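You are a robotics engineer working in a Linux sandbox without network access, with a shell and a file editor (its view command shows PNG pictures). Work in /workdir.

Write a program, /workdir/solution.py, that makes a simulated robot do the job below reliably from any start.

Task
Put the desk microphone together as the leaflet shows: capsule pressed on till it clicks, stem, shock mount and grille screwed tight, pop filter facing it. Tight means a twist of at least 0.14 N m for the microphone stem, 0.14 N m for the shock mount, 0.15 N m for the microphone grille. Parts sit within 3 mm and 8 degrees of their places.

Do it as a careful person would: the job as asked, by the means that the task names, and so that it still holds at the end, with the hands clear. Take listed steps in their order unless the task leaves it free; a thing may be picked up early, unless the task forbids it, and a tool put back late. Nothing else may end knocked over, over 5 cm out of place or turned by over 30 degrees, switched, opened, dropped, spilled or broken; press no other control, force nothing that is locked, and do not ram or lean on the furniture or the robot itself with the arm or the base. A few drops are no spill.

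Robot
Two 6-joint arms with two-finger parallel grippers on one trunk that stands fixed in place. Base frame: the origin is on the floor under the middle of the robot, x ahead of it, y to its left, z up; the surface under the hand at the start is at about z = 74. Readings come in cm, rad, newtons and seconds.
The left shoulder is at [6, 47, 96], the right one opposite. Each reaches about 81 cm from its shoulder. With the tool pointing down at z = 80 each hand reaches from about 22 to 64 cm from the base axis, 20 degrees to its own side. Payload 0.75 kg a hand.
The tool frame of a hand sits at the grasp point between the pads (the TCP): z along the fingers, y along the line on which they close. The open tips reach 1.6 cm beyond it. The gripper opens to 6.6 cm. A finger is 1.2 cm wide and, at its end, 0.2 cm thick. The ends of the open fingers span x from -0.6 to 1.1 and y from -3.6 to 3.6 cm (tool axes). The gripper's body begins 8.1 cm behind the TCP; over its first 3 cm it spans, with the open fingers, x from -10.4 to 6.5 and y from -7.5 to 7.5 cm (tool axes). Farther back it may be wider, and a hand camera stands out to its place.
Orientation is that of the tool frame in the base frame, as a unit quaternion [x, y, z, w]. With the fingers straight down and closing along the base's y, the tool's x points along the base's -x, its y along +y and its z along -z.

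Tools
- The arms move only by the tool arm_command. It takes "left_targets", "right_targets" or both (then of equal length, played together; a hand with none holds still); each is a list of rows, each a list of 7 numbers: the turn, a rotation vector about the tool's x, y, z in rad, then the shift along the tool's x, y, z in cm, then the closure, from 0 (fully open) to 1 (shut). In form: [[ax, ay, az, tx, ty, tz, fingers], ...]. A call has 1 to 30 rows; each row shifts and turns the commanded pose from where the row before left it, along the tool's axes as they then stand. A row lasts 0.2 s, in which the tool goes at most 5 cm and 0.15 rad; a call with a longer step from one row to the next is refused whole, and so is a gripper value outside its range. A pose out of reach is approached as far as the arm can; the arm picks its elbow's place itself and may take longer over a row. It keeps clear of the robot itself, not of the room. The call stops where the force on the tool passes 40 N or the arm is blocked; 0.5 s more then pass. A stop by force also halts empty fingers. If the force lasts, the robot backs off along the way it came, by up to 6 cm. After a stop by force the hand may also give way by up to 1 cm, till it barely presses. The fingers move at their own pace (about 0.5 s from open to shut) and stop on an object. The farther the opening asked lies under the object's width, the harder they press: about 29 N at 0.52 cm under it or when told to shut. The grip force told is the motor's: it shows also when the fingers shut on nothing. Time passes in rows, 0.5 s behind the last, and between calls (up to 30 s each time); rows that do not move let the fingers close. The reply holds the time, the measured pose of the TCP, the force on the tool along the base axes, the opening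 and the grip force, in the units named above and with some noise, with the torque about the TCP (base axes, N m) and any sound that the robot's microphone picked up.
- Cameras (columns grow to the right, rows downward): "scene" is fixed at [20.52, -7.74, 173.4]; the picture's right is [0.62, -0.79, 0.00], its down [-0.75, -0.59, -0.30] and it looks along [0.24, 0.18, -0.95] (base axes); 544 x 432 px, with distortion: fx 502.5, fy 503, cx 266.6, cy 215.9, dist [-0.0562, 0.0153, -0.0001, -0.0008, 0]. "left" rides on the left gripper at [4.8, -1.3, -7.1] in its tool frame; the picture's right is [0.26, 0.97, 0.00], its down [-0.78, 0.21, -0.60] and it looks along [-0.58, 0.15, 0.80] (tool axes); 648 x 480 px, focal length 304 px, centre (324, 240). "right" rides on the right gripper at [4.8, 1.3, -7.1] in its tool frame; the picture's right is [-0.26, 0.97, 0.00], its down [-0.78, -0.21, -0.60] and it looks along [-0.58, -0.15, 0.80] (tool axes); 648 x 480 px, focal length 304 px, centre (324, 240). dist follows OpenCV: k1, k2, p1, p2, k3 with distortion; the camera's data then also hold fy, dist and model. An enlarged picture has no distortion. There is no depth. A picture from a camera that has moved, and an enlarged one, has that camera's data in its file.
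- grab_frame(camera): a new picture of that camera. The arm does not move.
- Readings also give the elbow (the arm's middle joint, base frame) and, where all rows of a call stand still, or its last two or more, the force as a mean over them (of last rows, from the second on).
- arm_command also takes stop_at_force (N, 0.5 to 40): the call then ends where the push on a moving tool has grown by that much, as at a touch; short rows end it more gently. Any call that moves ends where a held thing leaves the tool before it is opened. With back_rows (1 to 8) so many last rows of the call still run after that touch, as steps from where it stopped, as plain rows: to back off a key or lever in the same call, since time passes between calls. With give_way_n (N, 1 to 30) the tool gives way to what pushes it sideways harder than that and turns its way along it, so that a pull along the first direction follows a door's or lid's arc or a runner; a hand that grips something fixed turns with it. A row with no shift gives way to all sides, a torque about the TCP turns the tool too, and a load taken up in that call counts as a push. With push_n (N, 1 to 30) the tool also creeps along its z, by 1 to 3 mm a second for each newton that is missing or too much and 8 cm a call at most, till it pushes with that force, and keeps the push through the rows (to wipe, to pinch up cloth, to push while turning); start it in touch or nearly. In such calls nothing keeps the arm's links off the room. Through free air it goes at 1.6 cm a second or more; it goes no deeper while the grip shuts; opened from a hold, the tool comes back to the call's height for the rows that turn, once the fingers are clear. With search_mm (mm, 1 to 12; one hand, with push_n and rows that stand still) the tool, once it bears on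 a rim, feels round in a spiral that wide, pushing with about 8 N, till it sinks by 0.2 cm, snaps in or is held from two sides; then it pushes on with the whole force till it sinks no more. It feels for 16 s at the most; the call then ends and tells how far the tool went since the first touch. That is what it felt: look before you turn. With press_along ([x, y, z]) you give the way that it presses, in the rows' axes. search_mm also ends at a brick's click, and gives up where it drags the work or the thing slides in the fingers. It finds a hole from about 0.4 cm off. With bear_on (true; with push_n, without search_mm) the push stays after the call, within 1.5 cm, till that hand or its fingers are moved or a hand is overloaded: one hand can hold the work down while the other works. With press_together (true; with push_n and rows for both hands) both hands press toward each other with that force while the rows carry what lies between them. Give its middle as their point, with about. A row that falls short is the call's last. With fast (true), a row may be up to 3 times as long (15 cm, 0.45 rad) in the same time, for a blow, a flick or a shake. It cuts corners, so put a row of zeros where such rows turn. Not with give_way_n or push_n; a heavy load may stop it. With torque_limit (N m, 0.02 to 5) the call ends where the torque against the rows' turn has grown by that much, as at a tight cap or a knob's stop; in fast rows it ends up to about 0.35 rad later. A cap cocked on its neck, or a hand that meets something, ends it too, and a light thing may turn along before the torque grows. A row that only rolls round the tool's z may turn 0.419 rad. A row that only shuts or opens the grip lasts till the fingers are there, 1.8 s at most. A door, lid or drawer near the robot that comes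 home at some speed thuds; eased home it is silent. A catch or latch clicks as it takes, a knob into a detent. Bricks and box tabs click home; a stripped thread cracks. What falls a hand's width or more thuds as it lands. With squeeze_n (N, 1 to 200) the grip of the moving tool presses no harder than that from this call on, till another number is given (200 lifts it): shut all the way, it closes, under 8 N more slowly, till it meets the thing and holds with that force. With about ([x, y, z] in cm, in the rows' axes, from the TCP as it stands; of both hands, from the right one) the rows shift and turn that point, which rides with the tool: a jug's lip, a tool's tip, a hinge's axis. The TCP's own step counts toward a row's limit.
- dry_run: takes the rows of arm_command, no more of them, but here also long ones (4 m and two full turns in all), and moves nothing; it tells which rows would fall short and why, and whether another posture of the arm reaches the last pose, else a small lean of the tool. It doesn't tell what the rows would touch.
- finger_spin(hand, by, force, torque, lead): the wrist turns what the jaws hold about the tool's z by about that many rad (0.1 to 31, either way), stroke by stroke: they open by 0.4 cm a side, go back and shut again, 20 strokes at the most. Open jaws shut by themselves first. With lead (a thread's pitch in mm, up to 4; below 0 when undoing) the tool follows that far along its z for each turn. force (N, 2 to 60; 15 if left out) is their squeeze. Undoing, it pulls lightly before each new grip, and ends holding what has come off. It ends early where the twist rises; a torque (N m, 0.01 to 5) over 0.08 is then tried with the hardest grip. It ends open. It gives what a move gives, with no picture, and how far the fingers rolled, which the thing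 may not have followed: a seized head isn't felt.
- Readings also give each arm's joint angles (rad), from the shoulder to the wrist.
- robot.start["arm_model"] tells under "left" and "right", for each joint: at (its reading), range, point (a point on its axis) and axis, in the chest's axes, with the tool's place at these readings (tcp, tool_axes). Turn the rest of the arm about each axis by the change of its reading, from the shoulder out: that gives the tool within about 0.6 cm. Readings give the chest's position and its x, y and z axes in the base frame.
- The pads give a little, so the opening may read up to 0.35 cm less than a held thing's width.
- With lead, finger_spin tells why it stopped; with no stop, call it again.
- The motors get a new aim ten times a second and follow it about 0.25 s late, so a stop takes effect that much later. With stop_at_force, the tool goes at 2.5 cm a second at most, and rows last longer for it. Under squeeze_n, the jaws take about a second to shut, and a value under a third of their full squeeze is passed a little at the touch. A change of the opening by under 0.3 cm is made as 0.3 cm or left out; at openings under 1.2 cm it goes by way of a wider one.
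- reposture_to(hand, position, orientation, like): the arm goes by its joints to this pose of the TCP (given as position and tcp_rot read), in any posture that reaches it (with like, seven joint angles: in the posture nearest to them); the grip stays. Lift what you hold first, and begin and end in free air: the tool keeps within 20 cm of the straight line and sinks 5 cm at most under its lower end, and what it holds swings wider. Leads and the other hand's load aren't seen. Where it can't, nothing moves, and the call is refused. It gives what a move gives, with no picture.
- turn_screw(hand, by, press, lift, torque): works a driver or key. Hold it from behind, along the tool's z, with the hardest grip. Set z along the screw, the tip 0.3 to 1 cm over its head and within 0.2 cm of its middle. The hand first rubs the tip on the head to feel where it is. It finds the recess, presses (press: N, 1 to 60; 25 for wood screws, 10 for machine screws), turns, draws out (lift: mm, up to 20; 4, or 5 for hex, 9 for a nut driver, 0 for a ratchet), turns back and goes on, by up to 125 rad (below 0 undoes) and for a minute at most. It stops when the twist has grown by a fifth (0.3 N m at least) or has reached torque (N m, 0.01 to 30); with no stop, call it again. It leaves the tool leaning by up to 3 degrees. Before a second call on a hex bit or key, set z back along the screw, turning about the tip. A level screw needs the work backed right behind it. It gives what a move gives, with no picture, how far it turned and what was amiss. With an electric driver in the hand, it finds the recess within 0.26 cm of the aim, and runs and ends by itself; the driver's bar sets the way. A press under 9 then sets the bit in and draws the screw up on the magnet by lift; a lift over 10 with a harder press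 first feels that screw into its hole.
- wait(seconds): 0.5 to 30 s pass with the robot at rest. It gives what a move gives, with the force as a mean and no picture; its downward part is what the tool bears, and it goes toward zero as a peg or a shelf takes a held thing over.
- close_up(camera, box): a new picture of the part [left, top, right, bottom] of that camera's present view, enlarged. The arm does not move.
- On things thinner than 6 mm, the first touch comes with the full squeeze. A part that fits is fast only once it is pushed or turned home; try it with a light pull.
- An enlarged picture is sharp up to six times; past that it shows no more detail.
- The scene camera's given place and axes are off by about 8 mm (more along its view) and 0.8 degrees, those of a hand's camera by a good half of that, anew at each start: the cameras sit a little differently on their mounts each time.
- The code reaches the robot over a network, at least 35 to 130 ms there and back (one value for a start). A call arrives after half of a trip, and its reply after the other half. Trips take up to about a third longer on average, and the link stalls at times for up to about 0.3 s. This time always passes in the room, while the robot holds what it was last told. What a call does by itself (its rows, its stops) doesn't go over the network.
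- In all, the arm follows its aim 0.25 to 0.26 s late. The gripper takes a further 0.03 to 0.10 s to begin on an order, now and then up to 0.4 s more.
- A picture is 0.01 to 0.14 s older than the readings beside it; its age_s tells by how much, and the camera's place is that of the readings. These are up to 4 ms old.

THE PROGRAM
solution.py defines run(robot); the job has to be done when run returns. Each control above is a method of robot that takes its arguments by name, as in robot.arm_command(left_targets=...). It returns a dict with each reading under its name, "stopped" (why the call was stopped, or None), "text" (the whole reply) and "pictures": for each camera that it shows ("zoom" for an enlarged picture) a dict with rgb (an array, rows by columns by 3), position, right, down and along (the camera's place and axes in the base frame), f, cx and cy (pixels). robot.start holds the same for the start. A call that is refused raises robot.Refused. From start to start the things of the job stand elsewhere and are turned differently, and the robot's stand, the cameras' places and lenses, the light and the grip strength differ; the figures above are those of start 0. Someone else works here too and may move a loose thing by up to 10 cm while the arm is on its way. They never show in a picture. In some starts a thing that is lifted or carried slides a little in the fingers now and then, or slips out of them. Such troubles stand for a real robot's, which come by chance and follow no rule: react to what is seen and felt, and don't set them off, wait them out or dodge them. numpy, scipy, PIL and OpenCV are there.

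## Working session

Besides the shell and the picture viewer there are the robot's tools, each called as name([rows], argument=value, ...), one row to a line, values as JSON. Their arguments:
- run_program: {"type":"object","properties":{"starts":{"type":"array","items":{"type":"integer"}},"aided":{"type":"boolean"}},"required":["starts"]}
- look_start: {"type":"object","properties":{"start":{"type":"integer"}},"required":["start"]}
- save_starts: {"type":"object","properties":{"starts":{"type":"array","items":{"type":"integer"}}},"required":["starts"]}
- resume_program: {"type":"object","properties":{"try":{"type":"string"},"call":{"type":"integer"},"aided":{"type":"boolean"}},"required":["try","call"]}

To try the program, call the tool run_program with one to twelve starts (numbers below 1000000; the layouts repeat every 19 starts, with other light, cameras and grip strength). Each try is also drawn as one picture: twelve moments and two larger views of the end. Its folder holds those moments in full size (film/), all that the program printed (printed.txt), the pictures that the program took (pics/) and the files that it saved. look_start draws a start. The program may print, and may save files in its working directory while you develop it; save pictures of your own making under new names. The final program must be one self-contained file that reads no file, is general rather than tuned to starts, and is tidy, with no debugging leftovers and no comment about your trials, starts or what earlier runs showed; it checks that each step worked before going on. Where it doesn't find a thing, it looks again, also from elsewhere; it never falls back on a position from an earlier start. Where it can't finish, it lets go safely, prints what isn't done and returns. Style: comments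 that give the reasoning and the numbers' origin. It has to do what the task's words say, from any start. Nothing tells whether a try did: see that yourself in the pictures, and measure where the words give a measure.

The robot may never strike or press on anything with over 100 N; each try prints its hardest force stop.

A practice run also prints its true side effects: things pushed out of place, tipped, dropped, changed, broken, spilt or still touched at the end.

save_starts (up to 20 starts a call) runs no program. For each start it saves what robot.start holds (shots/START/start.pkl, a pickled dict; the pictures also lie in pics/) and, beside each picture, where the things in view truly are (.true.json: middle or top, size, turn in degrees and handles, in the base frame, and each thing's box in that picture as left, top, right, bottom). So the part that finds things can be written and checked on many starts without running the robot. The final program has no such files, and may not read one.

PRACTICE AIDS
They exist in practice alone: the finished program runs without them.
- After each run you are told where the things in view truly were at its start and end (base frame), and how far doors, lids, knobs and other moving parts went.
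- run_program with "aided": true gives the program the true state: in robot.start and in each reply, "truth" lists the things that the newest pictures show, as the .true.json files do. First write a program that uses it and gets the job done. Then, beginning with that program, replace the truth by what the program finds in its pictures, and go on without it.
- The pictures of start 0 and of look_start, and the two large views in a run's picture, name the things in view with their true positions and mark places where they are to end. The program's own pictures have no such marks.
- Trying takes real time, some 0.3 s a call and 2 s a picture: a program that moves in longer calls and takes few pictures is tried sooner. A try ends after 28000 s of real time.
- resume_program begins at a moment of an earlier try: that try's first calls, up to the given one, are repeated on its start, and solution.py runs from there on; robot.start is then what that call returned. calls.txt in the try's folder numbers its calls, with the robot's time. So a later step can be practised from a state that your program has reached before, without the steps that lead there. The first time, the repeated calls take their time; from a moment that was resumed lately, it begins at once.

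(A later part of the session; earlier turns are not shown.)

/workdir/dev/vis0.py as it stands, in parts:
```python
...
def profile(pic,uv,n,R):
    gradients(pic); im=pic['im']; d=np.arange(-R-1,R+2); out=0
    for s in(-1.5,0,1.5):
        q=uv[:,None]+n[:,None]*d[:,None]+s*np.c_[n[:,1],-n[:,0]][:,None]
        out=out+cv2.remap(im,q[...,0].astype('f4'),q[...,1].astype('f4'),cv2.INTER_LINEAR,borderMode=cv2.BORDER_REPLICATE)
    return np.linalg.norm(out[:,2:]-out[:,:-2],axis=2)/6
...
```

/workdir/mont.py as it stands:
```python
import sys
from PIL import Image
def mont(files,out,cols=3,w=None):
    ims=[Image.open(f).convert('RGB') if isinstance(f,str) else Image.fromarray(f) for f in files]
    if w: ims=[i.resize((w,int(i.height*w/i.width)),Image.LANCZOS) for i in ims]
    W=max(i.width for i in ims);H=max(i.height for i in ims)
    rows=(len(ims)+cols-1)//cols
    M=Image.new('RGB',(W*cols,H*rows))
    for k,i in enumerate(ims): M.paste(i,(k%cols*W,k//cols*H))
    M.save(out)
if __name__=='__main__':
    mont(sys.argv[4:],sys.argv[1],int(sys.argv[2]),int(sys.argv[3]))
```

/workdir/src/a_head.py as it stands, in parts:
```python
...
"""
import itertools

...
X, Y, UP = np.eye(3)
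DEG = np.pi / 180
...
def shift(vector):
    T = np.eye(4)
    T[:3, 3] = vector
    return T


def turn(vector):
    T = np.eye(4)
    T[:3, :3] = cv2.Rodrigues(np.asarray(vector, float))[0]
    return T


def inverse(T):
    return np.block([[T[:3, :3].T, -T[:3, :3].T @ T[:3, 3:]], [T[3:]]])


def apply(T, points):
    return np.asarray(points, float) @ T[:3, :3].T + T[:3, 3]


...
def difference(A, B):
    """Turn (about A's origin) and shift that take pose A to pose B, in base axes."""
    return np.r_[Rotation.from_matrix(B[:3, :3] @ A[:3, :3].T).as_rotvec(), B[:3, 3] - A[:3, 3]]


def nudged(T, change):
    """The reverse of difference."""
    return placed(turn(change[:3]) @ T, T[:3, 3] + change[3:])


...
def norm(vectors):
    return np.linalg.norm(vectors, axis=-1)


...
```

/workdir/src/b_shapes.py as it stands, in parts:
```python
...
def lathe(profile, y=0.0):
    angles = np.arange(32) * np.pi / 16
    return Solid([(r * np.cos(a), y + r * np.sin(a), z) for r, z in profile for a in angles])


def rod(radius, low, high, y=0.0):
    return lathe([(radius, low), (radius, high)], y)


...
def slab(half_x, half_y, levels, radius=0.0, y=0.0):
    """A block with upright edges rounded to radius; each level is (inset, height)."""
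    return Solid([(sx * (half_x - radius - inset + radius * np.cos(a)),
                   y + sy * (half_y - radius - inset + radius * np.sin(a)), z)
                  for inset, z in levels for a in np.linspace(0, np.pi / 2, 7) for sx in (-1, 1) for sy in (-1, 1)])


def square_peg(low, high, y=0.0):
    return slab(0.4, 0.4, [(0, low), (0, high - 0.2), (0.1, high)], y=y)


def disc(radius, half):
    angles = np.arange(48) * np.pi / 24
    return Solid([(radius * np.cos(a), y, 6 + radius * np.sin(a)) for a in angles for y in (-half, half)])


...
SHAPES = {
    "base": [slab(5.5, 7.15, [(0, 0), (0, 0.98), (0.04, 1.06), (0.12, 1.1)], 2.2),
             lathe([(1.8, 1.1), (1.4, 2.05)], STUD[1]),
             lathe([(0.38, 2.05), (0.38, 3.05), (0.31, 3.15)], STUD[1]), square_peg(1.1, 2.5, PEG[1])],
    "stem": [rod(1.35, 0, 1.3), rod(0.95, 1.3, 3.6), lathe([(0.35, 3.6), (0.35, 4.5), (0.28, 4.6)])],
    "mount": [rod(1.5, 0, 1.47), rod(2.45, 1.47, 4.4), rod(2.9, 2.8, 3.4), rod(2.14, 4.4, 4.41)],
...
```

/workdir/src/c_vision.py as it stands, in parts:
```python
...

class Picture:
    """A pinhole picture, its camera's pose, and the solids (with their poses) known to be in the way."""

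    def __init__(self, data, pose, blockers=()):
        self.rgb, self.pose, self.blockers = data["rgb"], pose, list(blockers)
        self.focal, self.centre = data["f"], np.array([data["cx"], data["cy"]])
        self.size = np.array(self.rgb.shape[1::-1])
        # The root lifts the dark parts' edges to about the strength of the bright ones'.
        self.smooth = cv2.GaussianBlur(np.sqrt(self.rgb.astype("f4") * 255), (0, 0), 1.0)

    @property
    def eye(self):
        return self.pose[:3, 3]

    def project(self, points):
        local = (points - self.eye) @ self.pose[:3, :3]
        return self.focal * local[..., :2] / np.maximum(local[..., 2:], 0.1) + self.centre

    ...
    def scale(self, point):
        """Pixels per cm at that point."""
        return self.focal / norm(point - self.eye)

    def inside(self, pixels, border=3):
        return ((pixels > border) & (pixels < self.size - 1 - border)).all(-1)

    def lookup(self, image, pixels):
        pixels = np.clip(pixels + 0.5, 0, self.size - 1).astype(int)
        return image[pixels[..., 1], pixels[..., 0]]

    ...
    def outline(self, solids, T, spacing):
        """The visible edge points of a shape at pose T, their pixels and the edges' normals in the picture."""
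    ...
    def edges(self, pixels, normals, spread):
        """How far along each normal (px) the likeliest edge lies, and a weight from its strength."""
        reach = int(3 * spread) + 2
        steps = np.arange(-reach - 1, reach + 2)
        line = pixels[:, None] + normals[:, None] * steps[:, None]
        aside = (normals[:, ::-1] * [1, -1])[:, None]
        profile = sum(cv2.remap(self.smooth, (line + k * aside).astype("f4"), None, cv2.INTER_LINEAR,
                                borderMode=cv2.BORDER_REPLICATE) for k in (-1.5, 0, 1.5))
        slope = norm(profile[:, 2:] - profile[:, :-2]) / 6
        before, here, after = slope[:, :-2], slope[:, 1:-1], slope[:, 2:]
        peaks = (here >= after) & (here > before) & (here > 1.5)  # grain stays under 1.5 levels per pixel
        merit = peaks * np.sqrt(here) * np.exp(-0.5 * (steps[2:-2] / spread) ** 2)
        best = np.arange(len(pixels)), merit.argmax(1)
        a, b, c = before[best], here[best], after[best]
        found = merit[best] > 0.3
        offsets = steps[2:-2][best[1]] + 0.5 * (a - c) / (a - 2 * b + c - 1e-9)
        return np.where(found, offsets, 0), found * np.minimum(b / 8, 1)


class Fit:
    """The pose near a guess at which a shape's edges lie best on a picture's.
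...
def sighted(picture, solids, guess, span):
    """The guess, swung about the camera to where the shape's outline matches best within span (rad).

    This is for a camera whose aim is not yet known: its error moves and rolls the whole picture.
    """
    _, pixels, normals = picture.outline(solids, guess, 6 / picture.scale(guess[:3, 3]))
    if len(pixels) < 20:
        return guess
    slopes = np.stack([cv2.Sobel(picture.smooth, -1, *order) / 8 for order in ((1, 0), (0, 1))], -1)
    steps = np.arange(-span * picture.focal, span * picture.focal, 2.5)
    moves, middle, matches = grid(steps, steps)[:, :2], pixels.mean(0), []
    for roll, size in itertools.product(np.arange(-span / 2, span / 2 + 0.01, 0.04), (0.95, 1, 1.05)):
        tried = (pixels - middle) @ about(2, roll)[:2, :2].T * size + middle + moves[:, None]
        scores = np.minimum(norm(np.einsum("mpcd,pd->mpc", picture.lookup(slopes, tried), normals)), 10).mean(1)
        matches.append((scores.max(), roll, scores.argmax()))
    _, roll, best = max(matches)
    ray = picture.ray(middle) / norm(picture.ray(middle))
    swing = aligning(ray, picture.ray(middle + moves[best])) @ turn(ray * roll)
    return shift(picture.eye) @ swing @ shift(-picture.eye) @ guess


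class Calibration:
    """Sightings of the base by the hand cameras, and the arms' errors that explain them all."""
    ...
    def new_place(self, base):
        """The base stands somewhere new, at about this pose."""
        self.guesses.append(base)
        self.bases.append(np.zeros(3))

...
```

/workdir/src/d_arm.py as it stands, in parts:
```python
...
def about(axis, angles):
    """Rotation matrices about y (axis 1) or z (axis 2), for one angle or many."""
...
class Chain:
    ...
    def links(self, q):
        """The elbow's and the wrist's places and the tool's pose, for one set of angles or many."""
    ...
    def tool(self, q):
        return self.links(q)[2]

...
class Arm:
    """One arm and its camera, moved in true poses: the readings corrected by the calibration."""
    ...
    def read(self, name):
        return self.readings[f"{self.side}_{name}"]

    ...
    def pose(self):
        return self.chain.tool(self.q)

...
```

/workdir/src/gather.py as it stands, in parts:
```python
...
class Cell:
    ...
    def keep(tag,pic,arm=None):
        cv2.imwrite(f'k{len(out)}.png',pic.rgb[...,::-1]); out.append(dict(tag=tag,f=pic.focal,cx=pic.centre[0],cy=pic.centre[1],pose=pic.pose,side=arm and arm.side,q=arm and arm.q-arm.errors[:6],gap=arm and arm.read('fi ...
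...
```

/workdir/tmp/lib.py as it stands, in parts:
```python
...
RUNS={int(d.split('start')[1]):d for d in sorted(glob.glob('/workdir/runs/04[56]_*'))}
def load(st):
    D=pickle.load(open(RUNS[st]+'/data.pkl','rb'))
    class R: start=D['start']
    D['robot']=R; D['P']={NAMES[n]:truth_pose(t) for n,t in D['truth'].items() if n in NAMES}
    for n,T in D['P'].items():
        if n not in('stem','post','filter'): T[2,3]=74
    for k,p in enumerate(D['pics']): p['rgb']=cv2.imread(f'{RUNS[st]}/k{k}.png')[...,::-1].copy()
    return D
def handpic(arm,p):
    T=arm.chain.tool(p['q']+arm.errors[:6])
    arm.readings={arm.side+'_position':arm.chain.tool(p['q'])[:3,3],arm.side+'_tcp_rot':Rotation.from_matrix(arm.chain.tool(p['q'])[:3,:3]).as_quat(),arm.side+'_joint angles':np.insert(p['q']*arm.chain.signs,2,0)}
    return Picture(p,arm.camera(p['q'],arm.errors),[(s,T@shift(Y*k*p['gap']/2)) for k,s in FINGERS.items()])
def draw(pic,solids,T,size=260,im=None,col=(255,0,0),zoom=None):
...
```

View /workdir/tmp/a.png

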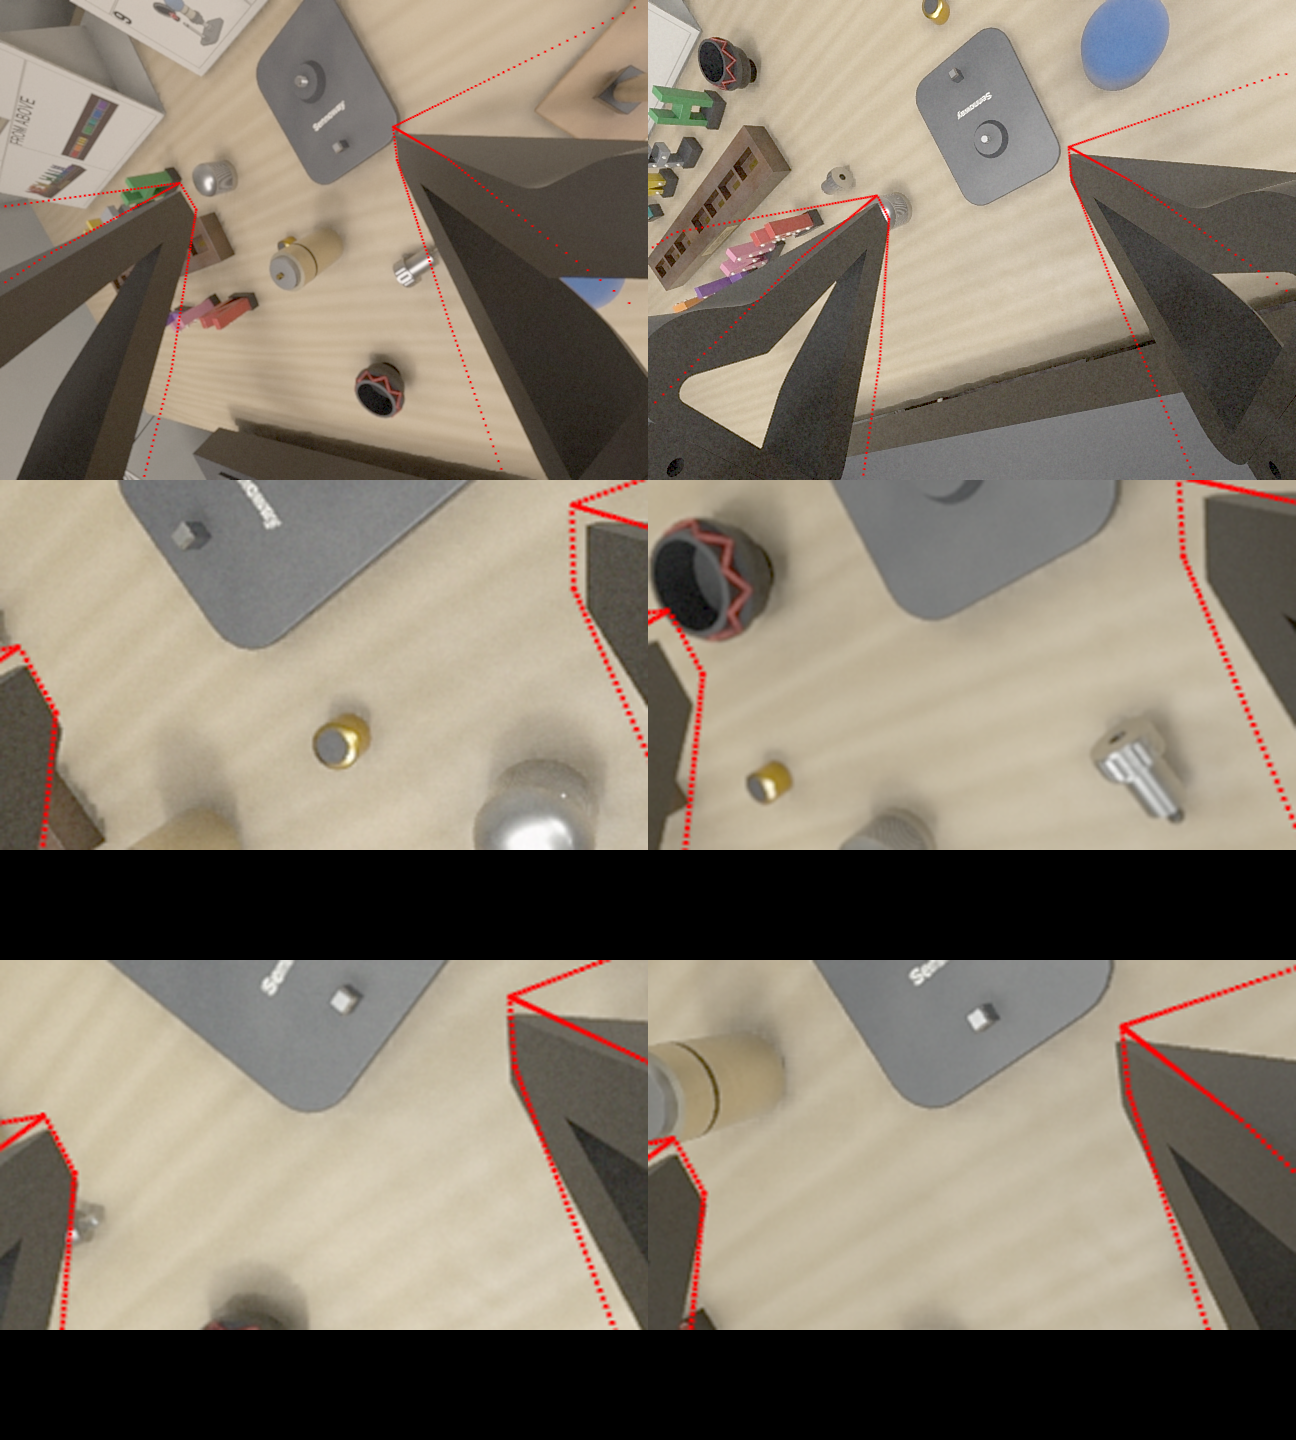

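```bash
cd /workdir; cat > tmp/glob1.py <<'E'
exec(open('tmp/lib.py').read())
import scipy.sparse as sp
G0=dict(x0=.1,x1=1.0,zt=1.55,x0r=-1.1,x1r=1.6,xo=.9,yo=.2,xor=1.3,yor=1.2,y0=0.,scale=0.,dz=0.,k1=0.,k2=0.,k4=0.,cx=0.,cy=0.,k3=0.)
GS=dict(x0=.3,x1=.3,zt=.03,x0r=.5,x1r=.5,xo=.3,yo=.2,xor=.5,yor=.5,y0=.05,scale=.02,dz=.2,k1=.01,k2=.01,k4=.01,cx=1,cy=1,k3=.01)
def lines(g,side):
    a,b=(g['x0'],0,g['zt']),(g['x1'],0,g['zt']); L=np.array([(a,b),(a,(g['x0r'],0,-1.5)),(b,(g['x1r'],0,-1.5)),((g['xo'],g['yo'],g['zt']),(g['xor'],g['yor'],-1.5))])
    return (L+[0,3.3+g['y0'],0])*[1,side,1]
data=[]
for st in sorted(RUNS):
    D=load(st); arms=[Arm(D['robot'],h) for h in('left','right')]; E,B=pickle.load(open(f'tmp/err{st}.pkl','rb')); C=Calibration(arms); C.new_place(D['P']['base']); S=[]; M=[]
    for k,(a,e) in enumerate(zip(arms,E)):
        a.errors=e; P=[p for p in D['pics'] if p['side']==a.side and p['tag']=='cal']
        for p in P:
            pic=handpic(a,p); fit=Fit(pic,SHAPES['base'],B,[.15]*3+[3]*3,.4); axes=np.kron(np.eye(2),pic.pose[:3,:3])
            cov=np.linalg.inv(axes.T@fit.information@axes)+np.diag([.002**2]*3+[.1**2]*3); S.append((k,p['q'],inverse(pic.pose)@fit.pose,np.linalg.inv(np.linalg.cholesky(cov))))
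        M.append(dict(P[0],rgb=np.median([p['rgb'] for p in P],0).astype('u1')))
    data.append(dict(st=st,arms=arms,S=S,M=M,B=D['P']['base'],x=np.r_[E[0],E[1],0,0,0]))
pickle.dump([dict(d,arms=[(a.chain,a.mount) for a in d['arms']]) for d in data],open('tmp/glob.pkl','wb'))
E
python3 tmp/glob1.py; cat > tmp/glob2.py <<'E'
exec(open('tmp/glob1.py').read().split('data=[]')[0])
data=pickle.load(open('tmp/glob.pkl','rb')); keys=list(G0); g0=np.array([G0[k] for k in keys]); gs=np.array([GS[k] for k in keys]); gv=g0.copy()
def cam(mount,e): return shift(e[9:])@mount@turn(e[6:9])
def proj(T,P,g): l=(P-T[:3,3])@T[:3,:3]; return 304*l[...,:2]/l[...,2:]+[324+g['cx'],240+g['cy']]
def match(d,g,spread):
    d['obs']=[]
    for k in(0,1):
        T=cam(d['arms'][k][1],d['x'][12*k:12*k+12]); pic=d.setdefault(('pic',k),Picture(d['M'][k],T))
        for side in(-1,1):
            for j,L in enumerate(lines(g,side)):
                t=np.linspace(.15,.85,5) if j==0 else np.linspace(.06,.85,14); ab=proj(T,L,g); uv=proj(T,L[0]+(L[1]-L[0])*t[:,None],g); n=(ab[1]-ab[0])[::-1]*[1,-1]; n/=norm(n)
                if j==2: continue
                o,w=pic.edges(uv,np.tile(n,(len(uv),1)),spread); ok=(w>.9)&pic.inside(uv); d['obs'].append((k,side,j,(uv+o[:,None]*n)[ok]))
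def res(d,x,gv,sp):
    g=dict(zip(keys,gv)); B=nudged(d['B'],np.r_[0,0,x[24:],g['dz']]); out=[]
    for k,q,seen,W in d['S']:
        ch,m=d['arms'][k]; e=x[12*k:12*k+12]; el,wr,T=ch.links(q); o=np.array([np.cos(q[0]),np.sin(q[0]),0]); cg=wr+8*T[:3,2]
        ax=about(2,q[0])@about(1,q[1]+q[2]); m4=np.cross(T[:3,2],-UP)
        dq=np.array([0,g['k1']*((cg-ch.shoulder)@o-40)/40,g['k2']*((cg-el)@o-30)/30,g['k3']*m4@ax[:,2],g['k4']*m4@(ax@about(2,q[3]))[:,1],0])
        c=ch.tool(q+e[:6]+dq)@cam(m,e)@turn([-g['cy']/304,g['cx']/304,0]); s=seen.copy(); s[:3,3]*=1+g['scale']; out.append(W@difference(s,inverse(c)@B))
    for k,side,j,uv in d['obs']:
        ab=proj(cam(d['arms'][k][1],x[12*k:12*k+12]),lines(g,side)[j],g); n=(ab[1]-ab[0])[::-1]*[1,-1]; out.append((uv-ab[0])@n/norm(n)/sp)
    return np.concatenate(out+[x[:12]/Calibration.SIGMA,x[12:24]/Calibration.SIGMA,x[24:]/[.005,.03,.03]])
for spread in(7,5,3,2,1.5,1.5):
    H=np.diag(1/gs**2); b=(gv-g0)/gs**2; keep=[]; R=[];F=[]
    for d in data:
        match(d,dict(zip(keys,gv)),spread); sp=spread/1.5; r=res(d,d['x'],gv,sp); R.append(r[:6*len(d['S'])]); F.append(r[6*len(d['S']):-27]*sp)
        A=np.array([(res(d,d['x']+1e-5*v,gv,sp)-r)/1e-5 for v in np.eye(27)]).T; Bm=np.array([(res(d,d['x'],gv+1e-5*v,sp)-r)/1e-5 for v in np.eye(len(gv))]).T
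        w=1/np.sqrt(1+(r/2)**2); w[-27:]=1; A*=w[:,None];Bm*=w[:,None]; r=r*w; K=np.linalg.solve(A.T@A,A.T@np.c_[Bm,r]); Z=np.c_[Bm,r]-A@K
        H+=Z[:,:-1].T@Z[:,:-1]; b+=Z[:,:-1].T@Z[:,-1]; keep.append(K)
    dg=-np.linalg.solve(H,b); gv+=dg
    for d,K in zip(data,keep): d['x']-=K[:,:-1]@dg+K[:,-1]
    print(spread,np.concatenate(R).reshape(-1,6).std(0),np.median(abs(np.concatenate(F))))
print({k:f'{v:.4f}±{s:.4f}' for k,v,s in zip(keys,gv,np.sqrt(np.diag(np.linalg.inv(H))))})
E=np.array([d['x'][:24] for d in data]).reshape(-1,12)/([DEG]*9+[1]*3); print(E.mean(0),E.std(0)); print(np.c_[norm(E[:,6:9]),norm(E[:,9:])].T)
for d in data: pickle.dump(([d['x'][:12],d['x'][12:24]],nudged(d['B'],np.r_[0,0,d['x'][24:],0])),open(f"tmp/errT{d['st']}.pkl",'wb'))
E
time python3 tmp/glob2.py
```

```text
7 [0.63 1.06 1.62 3.82 3.33 2.9 ] 2.9637742228806117
5 [0.55 0.64 0.46 0.91 0.81 0.88] 1.0051991054788099
3 [0.57 0.65 0.45 0.71 0.69 0.71] 0.45620626211161974
2 [0.57 0.67 0.46 0.72 0.7  0.71] 0.23715917766096356
1.5 [0.57 0.7  0.47 0.74 0.71 0.72] 0.20899061858659737
1.5 [0.58 0.73 0.48 0.75 0.71 0.73] 0.19590451568365308
{'x0': '0.1402±0.0325', 'x1': '1.0000±0.3000', 'zt': '1.5651±0.0288', 'x0r': '-0.4364±0.0328', 'x1r': '1.6000±0.5000', 'xo': '1.2244±0.0304', 'yo': '-0.3449±0.0445', 'xor': '1.8823±0.0287', 'yor': '0.7516±0.0481', 'y0': '-0.0727±0.0230', 'scale': '-0.0187±0.0020', 'dz': '0.6573±0.0586', 'k1': '0.0011±0.0013', 'k2': '0.0094±0.0060', 'k4': '-0.0067±0.0015', 'cx': '0.0529±0.1341', 'cy': '3.2192±0.3645', 'k3': '-0.0067±0.0010'}
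[ 0.01 -0.21 -0.02  0.09 -0.05 -0.12  0.38  0.16  0.03  0.05  0.04 -0.12] [1.05 0.55 0.71 2.63 1.31 2.53 0.3  0.26 0.57 0.41 0.34 0.52]
[[0.74 0.87 0.88 1.27 0.78 0.44 1.35 0.78 0.61 0.1  0.7  0.81 1.02 0.72 0.43 0.57 0.95 0.43 0.6  0.69 0.77 0.9  0.91 0.74 0.74 1.17 0.46 0.92]
 [0.73 0.97 0.74 0.75 0.25 1.09 0.93 0.57 0.36 0.67 0.53 1.34 0.79 1.24 0.33 0.51 0.41 0.7  0.78 0.36 1.06 0.33 0.3  0.44 0.2  1.34 0.49 0.8 ]]
real	0m20.987s
user	0m21.077s
sys	0m0.072s
```

```bash
cd /workdir; cat > tmp/t.py <<'E'
exec(open('tmp/lib.py').read())
out=[]
for st,k in ((1,1),(7,13),(12,3)):
    D=load(st); arms=[Arm(D['robot'],h) for h in('left','right')]; E,B=pickle.load(open(f'tmp/err{st}.pkl','rb'))
    for a,e in zip(arms,E): a.errors=e
    p=[p for p in D['pics'] if p['tag']=='cal'][k]; pic=handpic(arms[p['side']=='right'],p); f=Fit(pic,SHAPES['base'],B,[.15]*3+[3]*3,.4)
    out.append(draw(pic,SHAPES['base'],f.pose,520))
mont(out,'tmp/a.png',3)
E
python3 tmp/t.py
```

```text
(no output)
```

View /workdir/tmp/a.png

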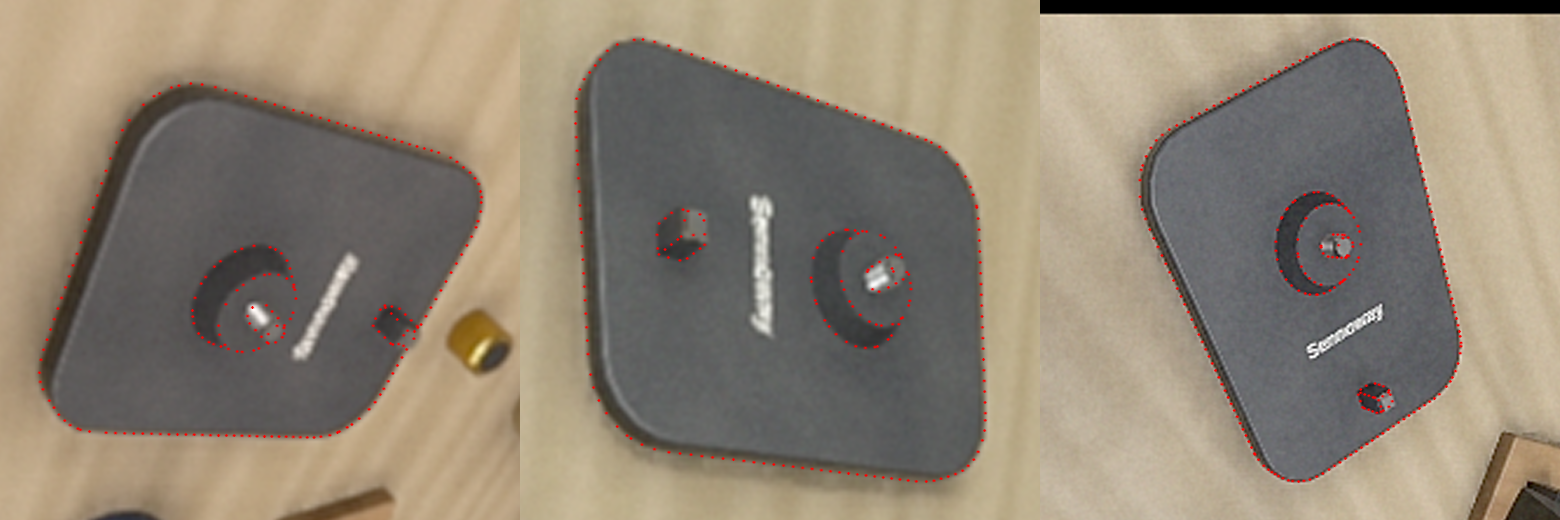

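```bash
cd /workdir; python3 - <<'E'
s=open('tmp/glob2.py').read()
s=s.replace("data=pickle.load","GS.update(eval(sys.argv[1])); PS=eval(sys.argv[2]); data=pickle.load",1).replace("def cam(","for d in data: d['x']=np.r_[d['x'],np.zeros(10)]\ndef cam(",1)
s=s.replace("x[24:],g['dz']","x[24:27],g['dz']").replace("1+g['scale']","1+g['scale']+x[27+k]").replace("x[24:]/[.005,.03,.03]","x[24:27]/[.005,.03,.03],x[27:]/np.repeat(PS,2)").replace("-27","-37").replace("eye(27)","eye(37)").replace("d['x'][24:],0","d['x'][24:27],0")
s=s.replace("g['k1']*","(g['k1']+x[29+k])*").replace("g['k2']*","(g['k2']+x[31+k])*").replace("g['k3']*","(g['k3']+x[33+k])*").replace("g['k4']*","(g['k4']+x[35+k])*")
s=s.replace("    print(spread,","print(spread,").replace("print(np.c_[norm(E[:,6:9]),norm(E[:,9:])].T)","print('extra sd',np.array([d['x'][27:] for d in data]).reshape(-1,5,2).std((0,2))*100)").replace("for k,v,s in zip(keys,gv,np.sqrt(np.diag(np.linalg.inv(H))))}","for k,v,s in zip(keys,gv,np.sqrt(np.diag(np.linalg.inv(H)))) if s>2e-5}")
open('tmp/glob3.py','w').write(s)
E
export OMP_NUM_THREADS=1 OPENBLAS_NUM_THREADS=1
(python3 tmp/glob3.py "dict(cx=1e-5,cy=1e-5,dz=1e-5)" "[1e-5]*5"; python3 tmp/glob3.py "dict(cx=1e-5,cy=1e-5,dz=1e-5)" "[.015,1e-5,1e-5,1e-5,1e-5]") > tmp/o0.txt & (python3 tmp/glob3.py "dict(cx=1e-5,cy=1e-5,dz=1e-5)" "[1e-5,.01,.01,.01,.01]"; python3 tmp/glob3.py "dict(cx=1e-5,cy=1e-5,dz=1e-5,k1=1e-5,k2=1e-5,k3=1e-5,k4=1e-5,scale=1e-5)" "[1e-5]*5") > tmp/o1.txt; wait; cat tmp/o0.txt tmp/o1.txt
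```

```text
1.5 [0.67 0.91 0.49 0.75 0.7  0.81] 0.21029180288314808
{'x0': '0.0667±0.0271', 'x1': '1.0000±0.3000', 'zt': '1.5422±0.0283', 'x0r': '-0.4685±0.0302', 'x1r': '1.6000±0.5000', 'xo': '1.1355±0.0243', 'yo': '-0.3420±0.0427', 'xor': '1.8337±0.0247', 'yor': '0.7932±0.0466', 'y0': '-0.1358±0.0223', 'scale': '-0.0175±0.0020', 'k1': '0.0012±0.0013', 'k2': '0.0149±0.0060', 'k4': '-0.0036±0.0015', 'k3': '-0.0009±0.0008'}
[ 0.03 -0.06  0.23  0.07 -0.31 -0.1  -0.2   0.17  0.04  0.04  0.04  0.14] [1.05 0.56 0.7  2.61 1.3  2.61 0.29 0.29 0.69 0.41 0.33 0.5 ]
extra sd [0. 0. 0. 0. 0.]
1.5 [0.74 0.92 0.49 0.49 0.54 0.75] 0.20590884983539567
{'x0': '0.0564±0.0272', 'x1': '1.0000±0.3000', 'zt': '1.5395±0.0283', 'x0r': '-0.4777±0.0303', 'x1r': '1.6000±0.5000', 'xo': '1.1290±0.0243', 'yo': '-0.3441±0.0427', 'xor': '1.8319±0.0248', 'yor': '0.7765±0.0466', 'y0': '-0.1242±0.0224', 'scale': '-0.0165±0.0034', 'k1': '0.0014±0.0013', 'k2': '0.0123±0.0061', 'k4': '-0.0033±0.0015', 'k3': '-0.0008±0.0008'}
[ 0.03 -0.03  0.2   0.06 -0.31 -0.08 -0.21  0.17  0.04  0.05  0.04  0.11] [1.04 0.21 0.31 2.59 1.2  2.61 0.33 0.3  0.7  0.4  0.33 0.5 ]
extra sd [0.88 0.   0.   0.   0.  ]
1.5 [0.68 0.92 0.45 0.45 0.49 0.74] 0.21344639360906378
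{'x0': '0.0646±0.0271', 'x1': '1.0000±0.3000', 'zt': '1.5391±0.0283', 'x0r': '-0.4700±0.0302', 'x1r': '1.6000±0.5000', 'xo': '1.1365±0.0243', 'yo': '-0.3491±0.0428', 'xor': '1.8323±0.0247', 'yor': '0.7914±0.0466', 'y0': '-0.1316±0.0223', 'scale': '-0.0171±0.0020', 'k1': '0.0009±0.0023', 'k2': '0.0165±0.0064', 'k4': '-0.0040±0.0024', 'k3': '-0.0006±0.0020'}
[ 0.03 -0.06  0.24  0.06 -0.32 -0.07 -0.2   0.17  0.03  0.04  0.04  0.13] [1.04 0.68 0.71 2.58 1.32 2.6  0.29 0.29 0.7  0.41 0.33 0.5 ]
extra sd [0.   0.64 0.23 0.54 0.26]
1.5 [0.66 0.87 0.48 0.79 0.76 0.94] 0.21152409911154513
{'x0': '-0.0595±0.0229', 'x1': '1.0000±0.3000', 'zt': '1.4939±0.0275', 'x0r': '-0.5882±0.0271', 'x1r': '1.6000±0.5000', 'xo': '1.0565±0.0232', 'yo': '-0.3336±0.0451', 'xor': '1.7358±0.0230', 'yor': '0.8160±0.0493', 'y0': '0.0286±0.0132'}
[ 0.01 -0.12  0.31  0.12 -0.34 -0.16 -0.21  0.15  0.03  0.16  0.04 -0.34] [1.06 0.57 0.72 2.65 1.32 2.6  0.28 0.31 0.65 0.43 0.36 0.52]
extra sd [0. 0. 0. 0. 0.]
```

```bash
cd /workdir; python3 - <<'E'
s=open('src/c_vision.py').read()
s=s.replace('''        # The root lifts the dark parts' edges to about the strength of the bright ones'.
        self.smooth = cv2.GaussianBlur(np.sqrt(self.rgb.astype("f4") * 255), (0, 0), 1.0)
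''','''        self.smooth = cv2.GaussianBlur(self.rgb.astype("f4"), (0, 0), 1.0)
''')
s=s.replace('''                                borderMode=cv2.BORDER_REPLICATE) for k in (-1.5, 0, 1.5))
        slope = norm(profile[:, 2:] - profile[:, :-2]) / 6
        before, here, after = slope[:, :-2], slope[:, 1:-1], slope[:, 2:]
        peaks = (here >= after) & (here > before) & (here > 1.5)  # grain stays under 1.5 levels per pixel
        merit = peaks * np.sqrt(here) * np.exp(-0.5 * (steps[2:-2] / spread) ** 2)
''','''                                borderMode=cv2.BORDER_REPLICATE) for k in (-1.5, 0, 1.5)) / 3
        slope = norm(profile[:, 2:] - profile[:, :-2]) / 2
        before, here, after = slope[:, :-2], slope[:, 1:-1], slope[:, 2:]
        strength = here * dimness(profile[:, 2:-2])
        peaks = (here >= after) & (here > before) & (strength > 1.5)  # the grain stays under 1.5
        merit = peaks * np.sqrt(strength) * np.exp(-0.5 * (steps[2:-2] / spread) ** 2)
''')
s=s.replace("found * np.minimum(b / 8, 1)","found * np.minimum(strength[best] / 8, 1)")
s=s.replace('''class Picture:
''','''def dimness(colours):
    """A gain that lifts edges on dark parts to about the strength of those on bright ones."""
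    return 8 / np.sqrt(colours.mean(-1) + 4)


class Picture:
''')
s=s.replace('''    slopes = np.stack([cv2.Sobel(picture.smooth, -1, *order) / 8 for order in ((1, 0), (0, 1))], -1)
''','')
s=s.replace("picture.lookup(slopes, tried)","picture.lookup(picture.slopes, tried)")
s=s.replace('''    def project(self, points):''','''    @functools.cached_property
    def slopes(self):
        """The gradient of each colour, across and down."""
        slopes = np.stack([cv2.Sobel(self.smooth, -1, *order) / 8 for order in ((1, 0), (0, 1))], -1)
        return slopes * dimness(self.smooth)[..., None, None]

    def project(self, points):''')
open('src/c_vision.py','w').write(s)
s=open('src/a_head.py').read().replace("import itertools","import functools\nimport itertools"); open('src/a_head.py','w').write(s)
E
cat > tmp/sfm.py <<'E'
exec(open('tmp/lib.py').read())
def dome2(r,a,b,rt): return [(rt+(r-rt)*np.cos(t),a+(b-a)*np.sin(t)) for t in np.linspace(0,np.pi/2,7)]
M={
'base':(dict(hx=5.5,hy=7.15,rc=2.2,h=1.15,r0=1.8,r1=1.4,h1=2.15,yb=1.63,rs=.38,hs=3.2,zp=2.6,yp=-5.),lambda p:[slab(p['hx'],p['hy'],[(0,0),(0,p['h']-.12),(.04,p['h']-.04),(.12,p['h'])],p['rc']),lathe([(p['r0'],p['h']),(p['r1'],p['h1'])],p['yb']),lathe([(p['rs'],p['h1']),(p['rs'],p['hs']-.1),(p['rs']-.07,p['hs'])],p['yb']),square_peg(p['h'],p['zp'],p['yp'])]),
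'stem':(dict(rk=1.35,h=1.3,r=.95,h2=3.65,rs=.35,top=4.6),lambda p:[rod(p['rk'],0,p['h']),rod(p['r'],p['h'],p['h2']),lathe([(p['rs'],p['h2']),(p['rs'],p['top']-.1),(p['rs']-.07,p['top'])])]),
'mount':(dict(rf=1.5,h=1.47,rc=2.45,ri=2.14,top=4.4),lambda p:[rod(p['rf'],0,p['h']),rod(p['rc'],p['h'],p['top']),rod(p['ri'],p['top'],p['top']+.005)]),
'body':(dict(r=2.1,h=7.8,rn=1.73,hn=8.4,rp=.28,b0=5.5,b1=5.9,top=9.15),lambda p:[rod(p['r'],0,p['b0']),rod(p['r'],p['b0'],p['b1']),rod(p['r'],p['b1'],p['h']),lathe([(p['rn'],p['h']),(p['rn'],p['hn']-.2),(p['rn']-.11,p['hn'])]),lathe([(p['rp'],p['hn']),(p['rp'],p['top']-.2),(p['rp']-.08,p['top'])])]),
'capsule':(dict(r=1.05,h=1.6,rt=.9,rd=.75,top=1.8),lambda p:[lathe([(p['r'],0),(p['r'],p['h']),(p['rt'],p['top'])]),rod(p['rd'],p['top'],p['top']+.005)]),
'grille':(dict(r=2.1,h=3.3,rt=.3,top=4.4),lambda p:[lathe([(p['r'],0)]+dome2(p['r'],p['h'],p['top'],p['rt']))]),
'foam':(dict(r=2.85,h=3.78,rt=.3,top=5.6),lambda p:[lathe([(p['r'],0)]+dome2(p['r'],p['h'],p['top'],p['rt']))]),
'post':(dict(b=.9,h=2.16,r=.6,c0=9.84,c1=10.22,rc=.82,top=11.7),lambda p:[slab(p['b'],p['b'],[(0,0),(0,p['h'])]),rod(p['r'],p['h'],p['c0']),rod(p['rc'],p['c0'],p['c1']),square_peg(p['c1'],p['top'])]),
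'filter':(dict(b=.9,h=2.1,hy=.45,r=4,ri=3.47),lambda p:[slab(p['b'],p['b'],[(0,0),(0,p['h'])]),disc(p['r'],p['hy']),disc(p['ri'],p['hy']+.005)]),
'board':(dict(hx=8,hy=3,h=1.2),lambda p:[slab(p['hx'],p['hy'],[(0,0),(0,p['h'])])]),
}
keys=[(n,k) for n in M for k in M[n][0]]; g0=np.array([M[n][0][k] for n,k in keys],float); gv=g0.copy(); NG=len(keys)
if os.path.exists('tmp/sfm_g.pkl'): gv=pickle.load(open('tmp/sfm_g.pkl','rb'))
def build():
    out={}
    for n,(p,f) in M.items():
        p={k:gv[keys.index((n,k))] for k in p}; S=f(p); V=np.concatenate([s.corners for s in S])
        dV={keys.index((n,k)):(np.concatenate([s.corners for s in f(dict(p,**{k:p[k]+1e-3}))])-V)/1e-3 for k in p}
        from scipy.spatial import cKDTree
        T=cKDTree(V); E=np.concatenate([s.edges for s in S]); out[n]=(S,V,dV,E,T.query(E)[1])
    return out
def dpoints(B,P):
    S,V,dV,E,I=B; d=E[:,1]-E[:,0]; t=np.clip(np.einsum('ped,ed->pe',P[:,None]-E[:,0],d)/(d*d).sum(1),0,1); k=norm(E[:,0]+d*t[...,None]-P[:,None]).argmin(1); t=t[np.arange(len(P)),k][:,None]
    return {j:v[I[k,0]]*(1-t)+v[I[k,1]]*t for j,v in dV.items()}
SETS=[]
for st in sorted(RUNS):
    D=load(st); arms=[Arm(D['robot'],h) for h in('left','right')]; E,B=pickle.load(open(f'tmp/errT{st}.pkl','rb')); pics=[]
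    if 'board' not in D['P']: continue
    for a,e in zip(arms,E): a.errors=e
    for p in D['pics'][1:]:
        k=int(p['side']=='right'); pic=handpic(arms[k],p); pic.k=k; pic.q=p['q']; pic.tag=p['tag']; pic.smooth=pic.smooth.astype('u1'); pic.rgb=None; pics.append(pic)
    SETS.append(dict(st=st,pics=pics,P=D['P'],P0={n:T.copy() for n,T in D['P'].items()},intr=np.zeros((2,3))))
for spread in(3,2,1.5,1.5):
    Bs=build(); H=np.eye(NG)/.3**2; b=(gv-g0)/.3**2; RR=[]
    for s in SETS:
        names=list(s['P']); nl=6*len(s['pics'])+6*len(names)+6; A=np.zeros((nl+NG+1,)*2)
        for i,pic in enumerate(s['pics']):
            sm=pic.smooth; pic.smooth=sm.astype('f4'); pic.focal=304*(1+s['intr'][pic.k,0]); pic.centre=np.array([324,240])+s['intr'][pic.k,1:]
            for j,n in enumerate(names):
                T=s['P'][n]
                if not pic.inside(pic.project(T[:3,3])): continue
                W,uv,nn=pic.outline(Bs[n][0],T,5/pic.scale(T[:3,3]))
                if len(W)<8: continue
                e,w=pic.edges(uv,nn,spread); f=lambda m:((pic.project(W+1e-3*m)-uv)*nn).sum(1)/1e-3
                if np.mean((abs(e)<spread)&(w>.2))<.45: continue
                cols=[*range(6*i,6*i+6),*range(6*len(s['pics'])+6*j,6*len(s['pics'])+6*j+6),*range(nl-6+3*pic.k,nl-3+3*pic.k)]
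                tr=[f(m) for m in np.eye(3)]; J=[-f(np.cross(a,W-pic.eye)) for a in np.eye(3)]+[-t for t in tr]+[f(np.cross(a,W-T[:3,3])) for a in np.eye(3)]+tr+[((uv-pic.centre)*nn).sum(1),nn[:,0],nn[:,1]]
                for g,m in dpoints(Bs[n],apply(inverse(T),W)).items(): cols.append(nl+g); J.append(f(m@T[:3,:3].T))
                J=np.c_[np.array(J).T,-e]; cols.append(nl+NG); ww=w/(1+(2*e/spread)**2)**2; A[np.ix_(cols,cols)]+=J.T@(J*ww[:,None]); RR.append(e[w>.5])
            pic.smooth=sm
        pr=np.r_[np.tile([.02]*3+[1]*3,len(s['pics'])),np.concatenate([[.008,.008,.005,.03,.03,.03] if n in('stem','post','filter') else [1e-4,1e-4,.005,.03,.03,.003] for n in names]),[.02,3,3]*2]
        x=np.r_[np.zeros(6*len(s['pics'])),np.concatenate([difference(s['P0'][n],s['P'][n]) for n in names]),s['intr'].ravel()]
        A[:nl,:nl]+=np.diag(1/pr**2); A[:nl,-1]+=x/pr**2; s['K']=np.linalg.solve(A[:nl,:nl],A[:nl,nl:]); Z=A[nl:-1,nl:]-A[nl:-1,:nl]@s['K']; H+=Z[:,:-1]; b+=Z[:,-1]
    dg=-np.linalg.solve(H,b); gv=gv+dg
    for s in SETS:
        x=-(s['K'][:,:-1]@dg+s['K'][:,-1]).reshape(-1,6)
        for pic,d in zip(s['pics'],x): pic.pose=nudged(pic.pose,d)
        for n,d in zip(s['P'],x[len(s['pics']):]): s['P'][n]=nudged(s['P'][n],d)
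        s['intr']+=x[-1].reshape(2,3)
    print(spread,np.median(abs(np.concatenate(RR))),flush=True)
for n in M: print(n,{k:round(float(gv[keys.index((n,k))]),2) for k in M[n][0]})
I=np.array([s['intr'] for s in SETS]).reshape(-1,3)*[100,1,1]; print(I.mean(0),I.std(0)); print(I[:,0])
print({n:np.mean([difference(s['P0'][n],s['P'][n])[[1,5]] for s in SETS if n in s['P']],0) for n in('stem','post','filter')})
pickle.dump(gv,open('tmp/sfm_g.pkl','wb')); pickle.dump([dict(st=s['st'],P=s['P'],intr=s['intr'],pics=[(p.k,p.q,p.pose,p.tag) for p in s['pics']]) for s in SETS],open('tmp/sfm.pkl','wb'))
E
time python3 tmp/sfm.py
```

```text
3 0.9631237201392651
2 0.5162024050951004
1.5 0.34319494664669037
1.5 0.2970809042453766
base {'hx': 5.47, 'hy': 7.13, 'rc': 2.18, 'h': 1.11, 'r0': 1.79, 'r1': 1.39, 'h1': 1.96, 'yb': 1.66, 'rs': 0.33, 'hs': 3.03, 'zp': 2.63, 'yp': -4.97}
stem {'rk': 1.35, 'h': 1.26, 'r': 0.91, 'h2': 3.63, 'rs': 0.35, 'top': 4.52}
mount {'rf': 1.63, 'h': 1.3, 'rc': 2.45, 'ri': 2.13, 'top': 4.26}
body {'r': 2.1, 'h': 7.67, 'rn': 1.73, 'hn': 8.31, 'rp': 0.27, 'b0': 5.42, 'b1': 5.85, 'top': 9.0}
capsule {'r': 1.05, 'h': 1.47, 'rt': 0.89, 'rd': 0.75, 'top': 1.76}
grille {'r': 2.1, 'h': 3.1, 'rt': 0.33, 'top': 4.39}
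foam {'r': 2.83, 'h': 3.79, 'rt': -0.08, 'top': 5.66}
post {'b': 0.88, 'h': 2.09, 'r': 0.58, 'c0': 9.77, 'c1': 10.15, 'rc': 0.78, 'top': 11.63}
filter {'b': 0.87, 'h': 1.97, 'hy': 0.39, 'r': 3.97, 'ri': 3.48}
board {'hx': 8.01, 'hy': 2.99, 'h': 1.01}
[-0.02 -0.46  0.02] [0.28 0.54 0.66]
[ 0.41 -0.34  0.41  0.58 -0.14  0.22  0.13 -0.06 -0.04 -0.24 -0.13 -0.23  0.59  0.08 -0.32  0.15 -0.43 -0.35 -0.21 -0.21 -0.2  -0.07  0.21 -0.12 -0.27  0.06]
{'stem': array([ 0.  , -0.07]), 'post': array([-0.  , -0.01]), 'filter': array([-0.  , -0.05])}
real	0m34.099s
user	0m38.821s
sys	0m0.415s
```

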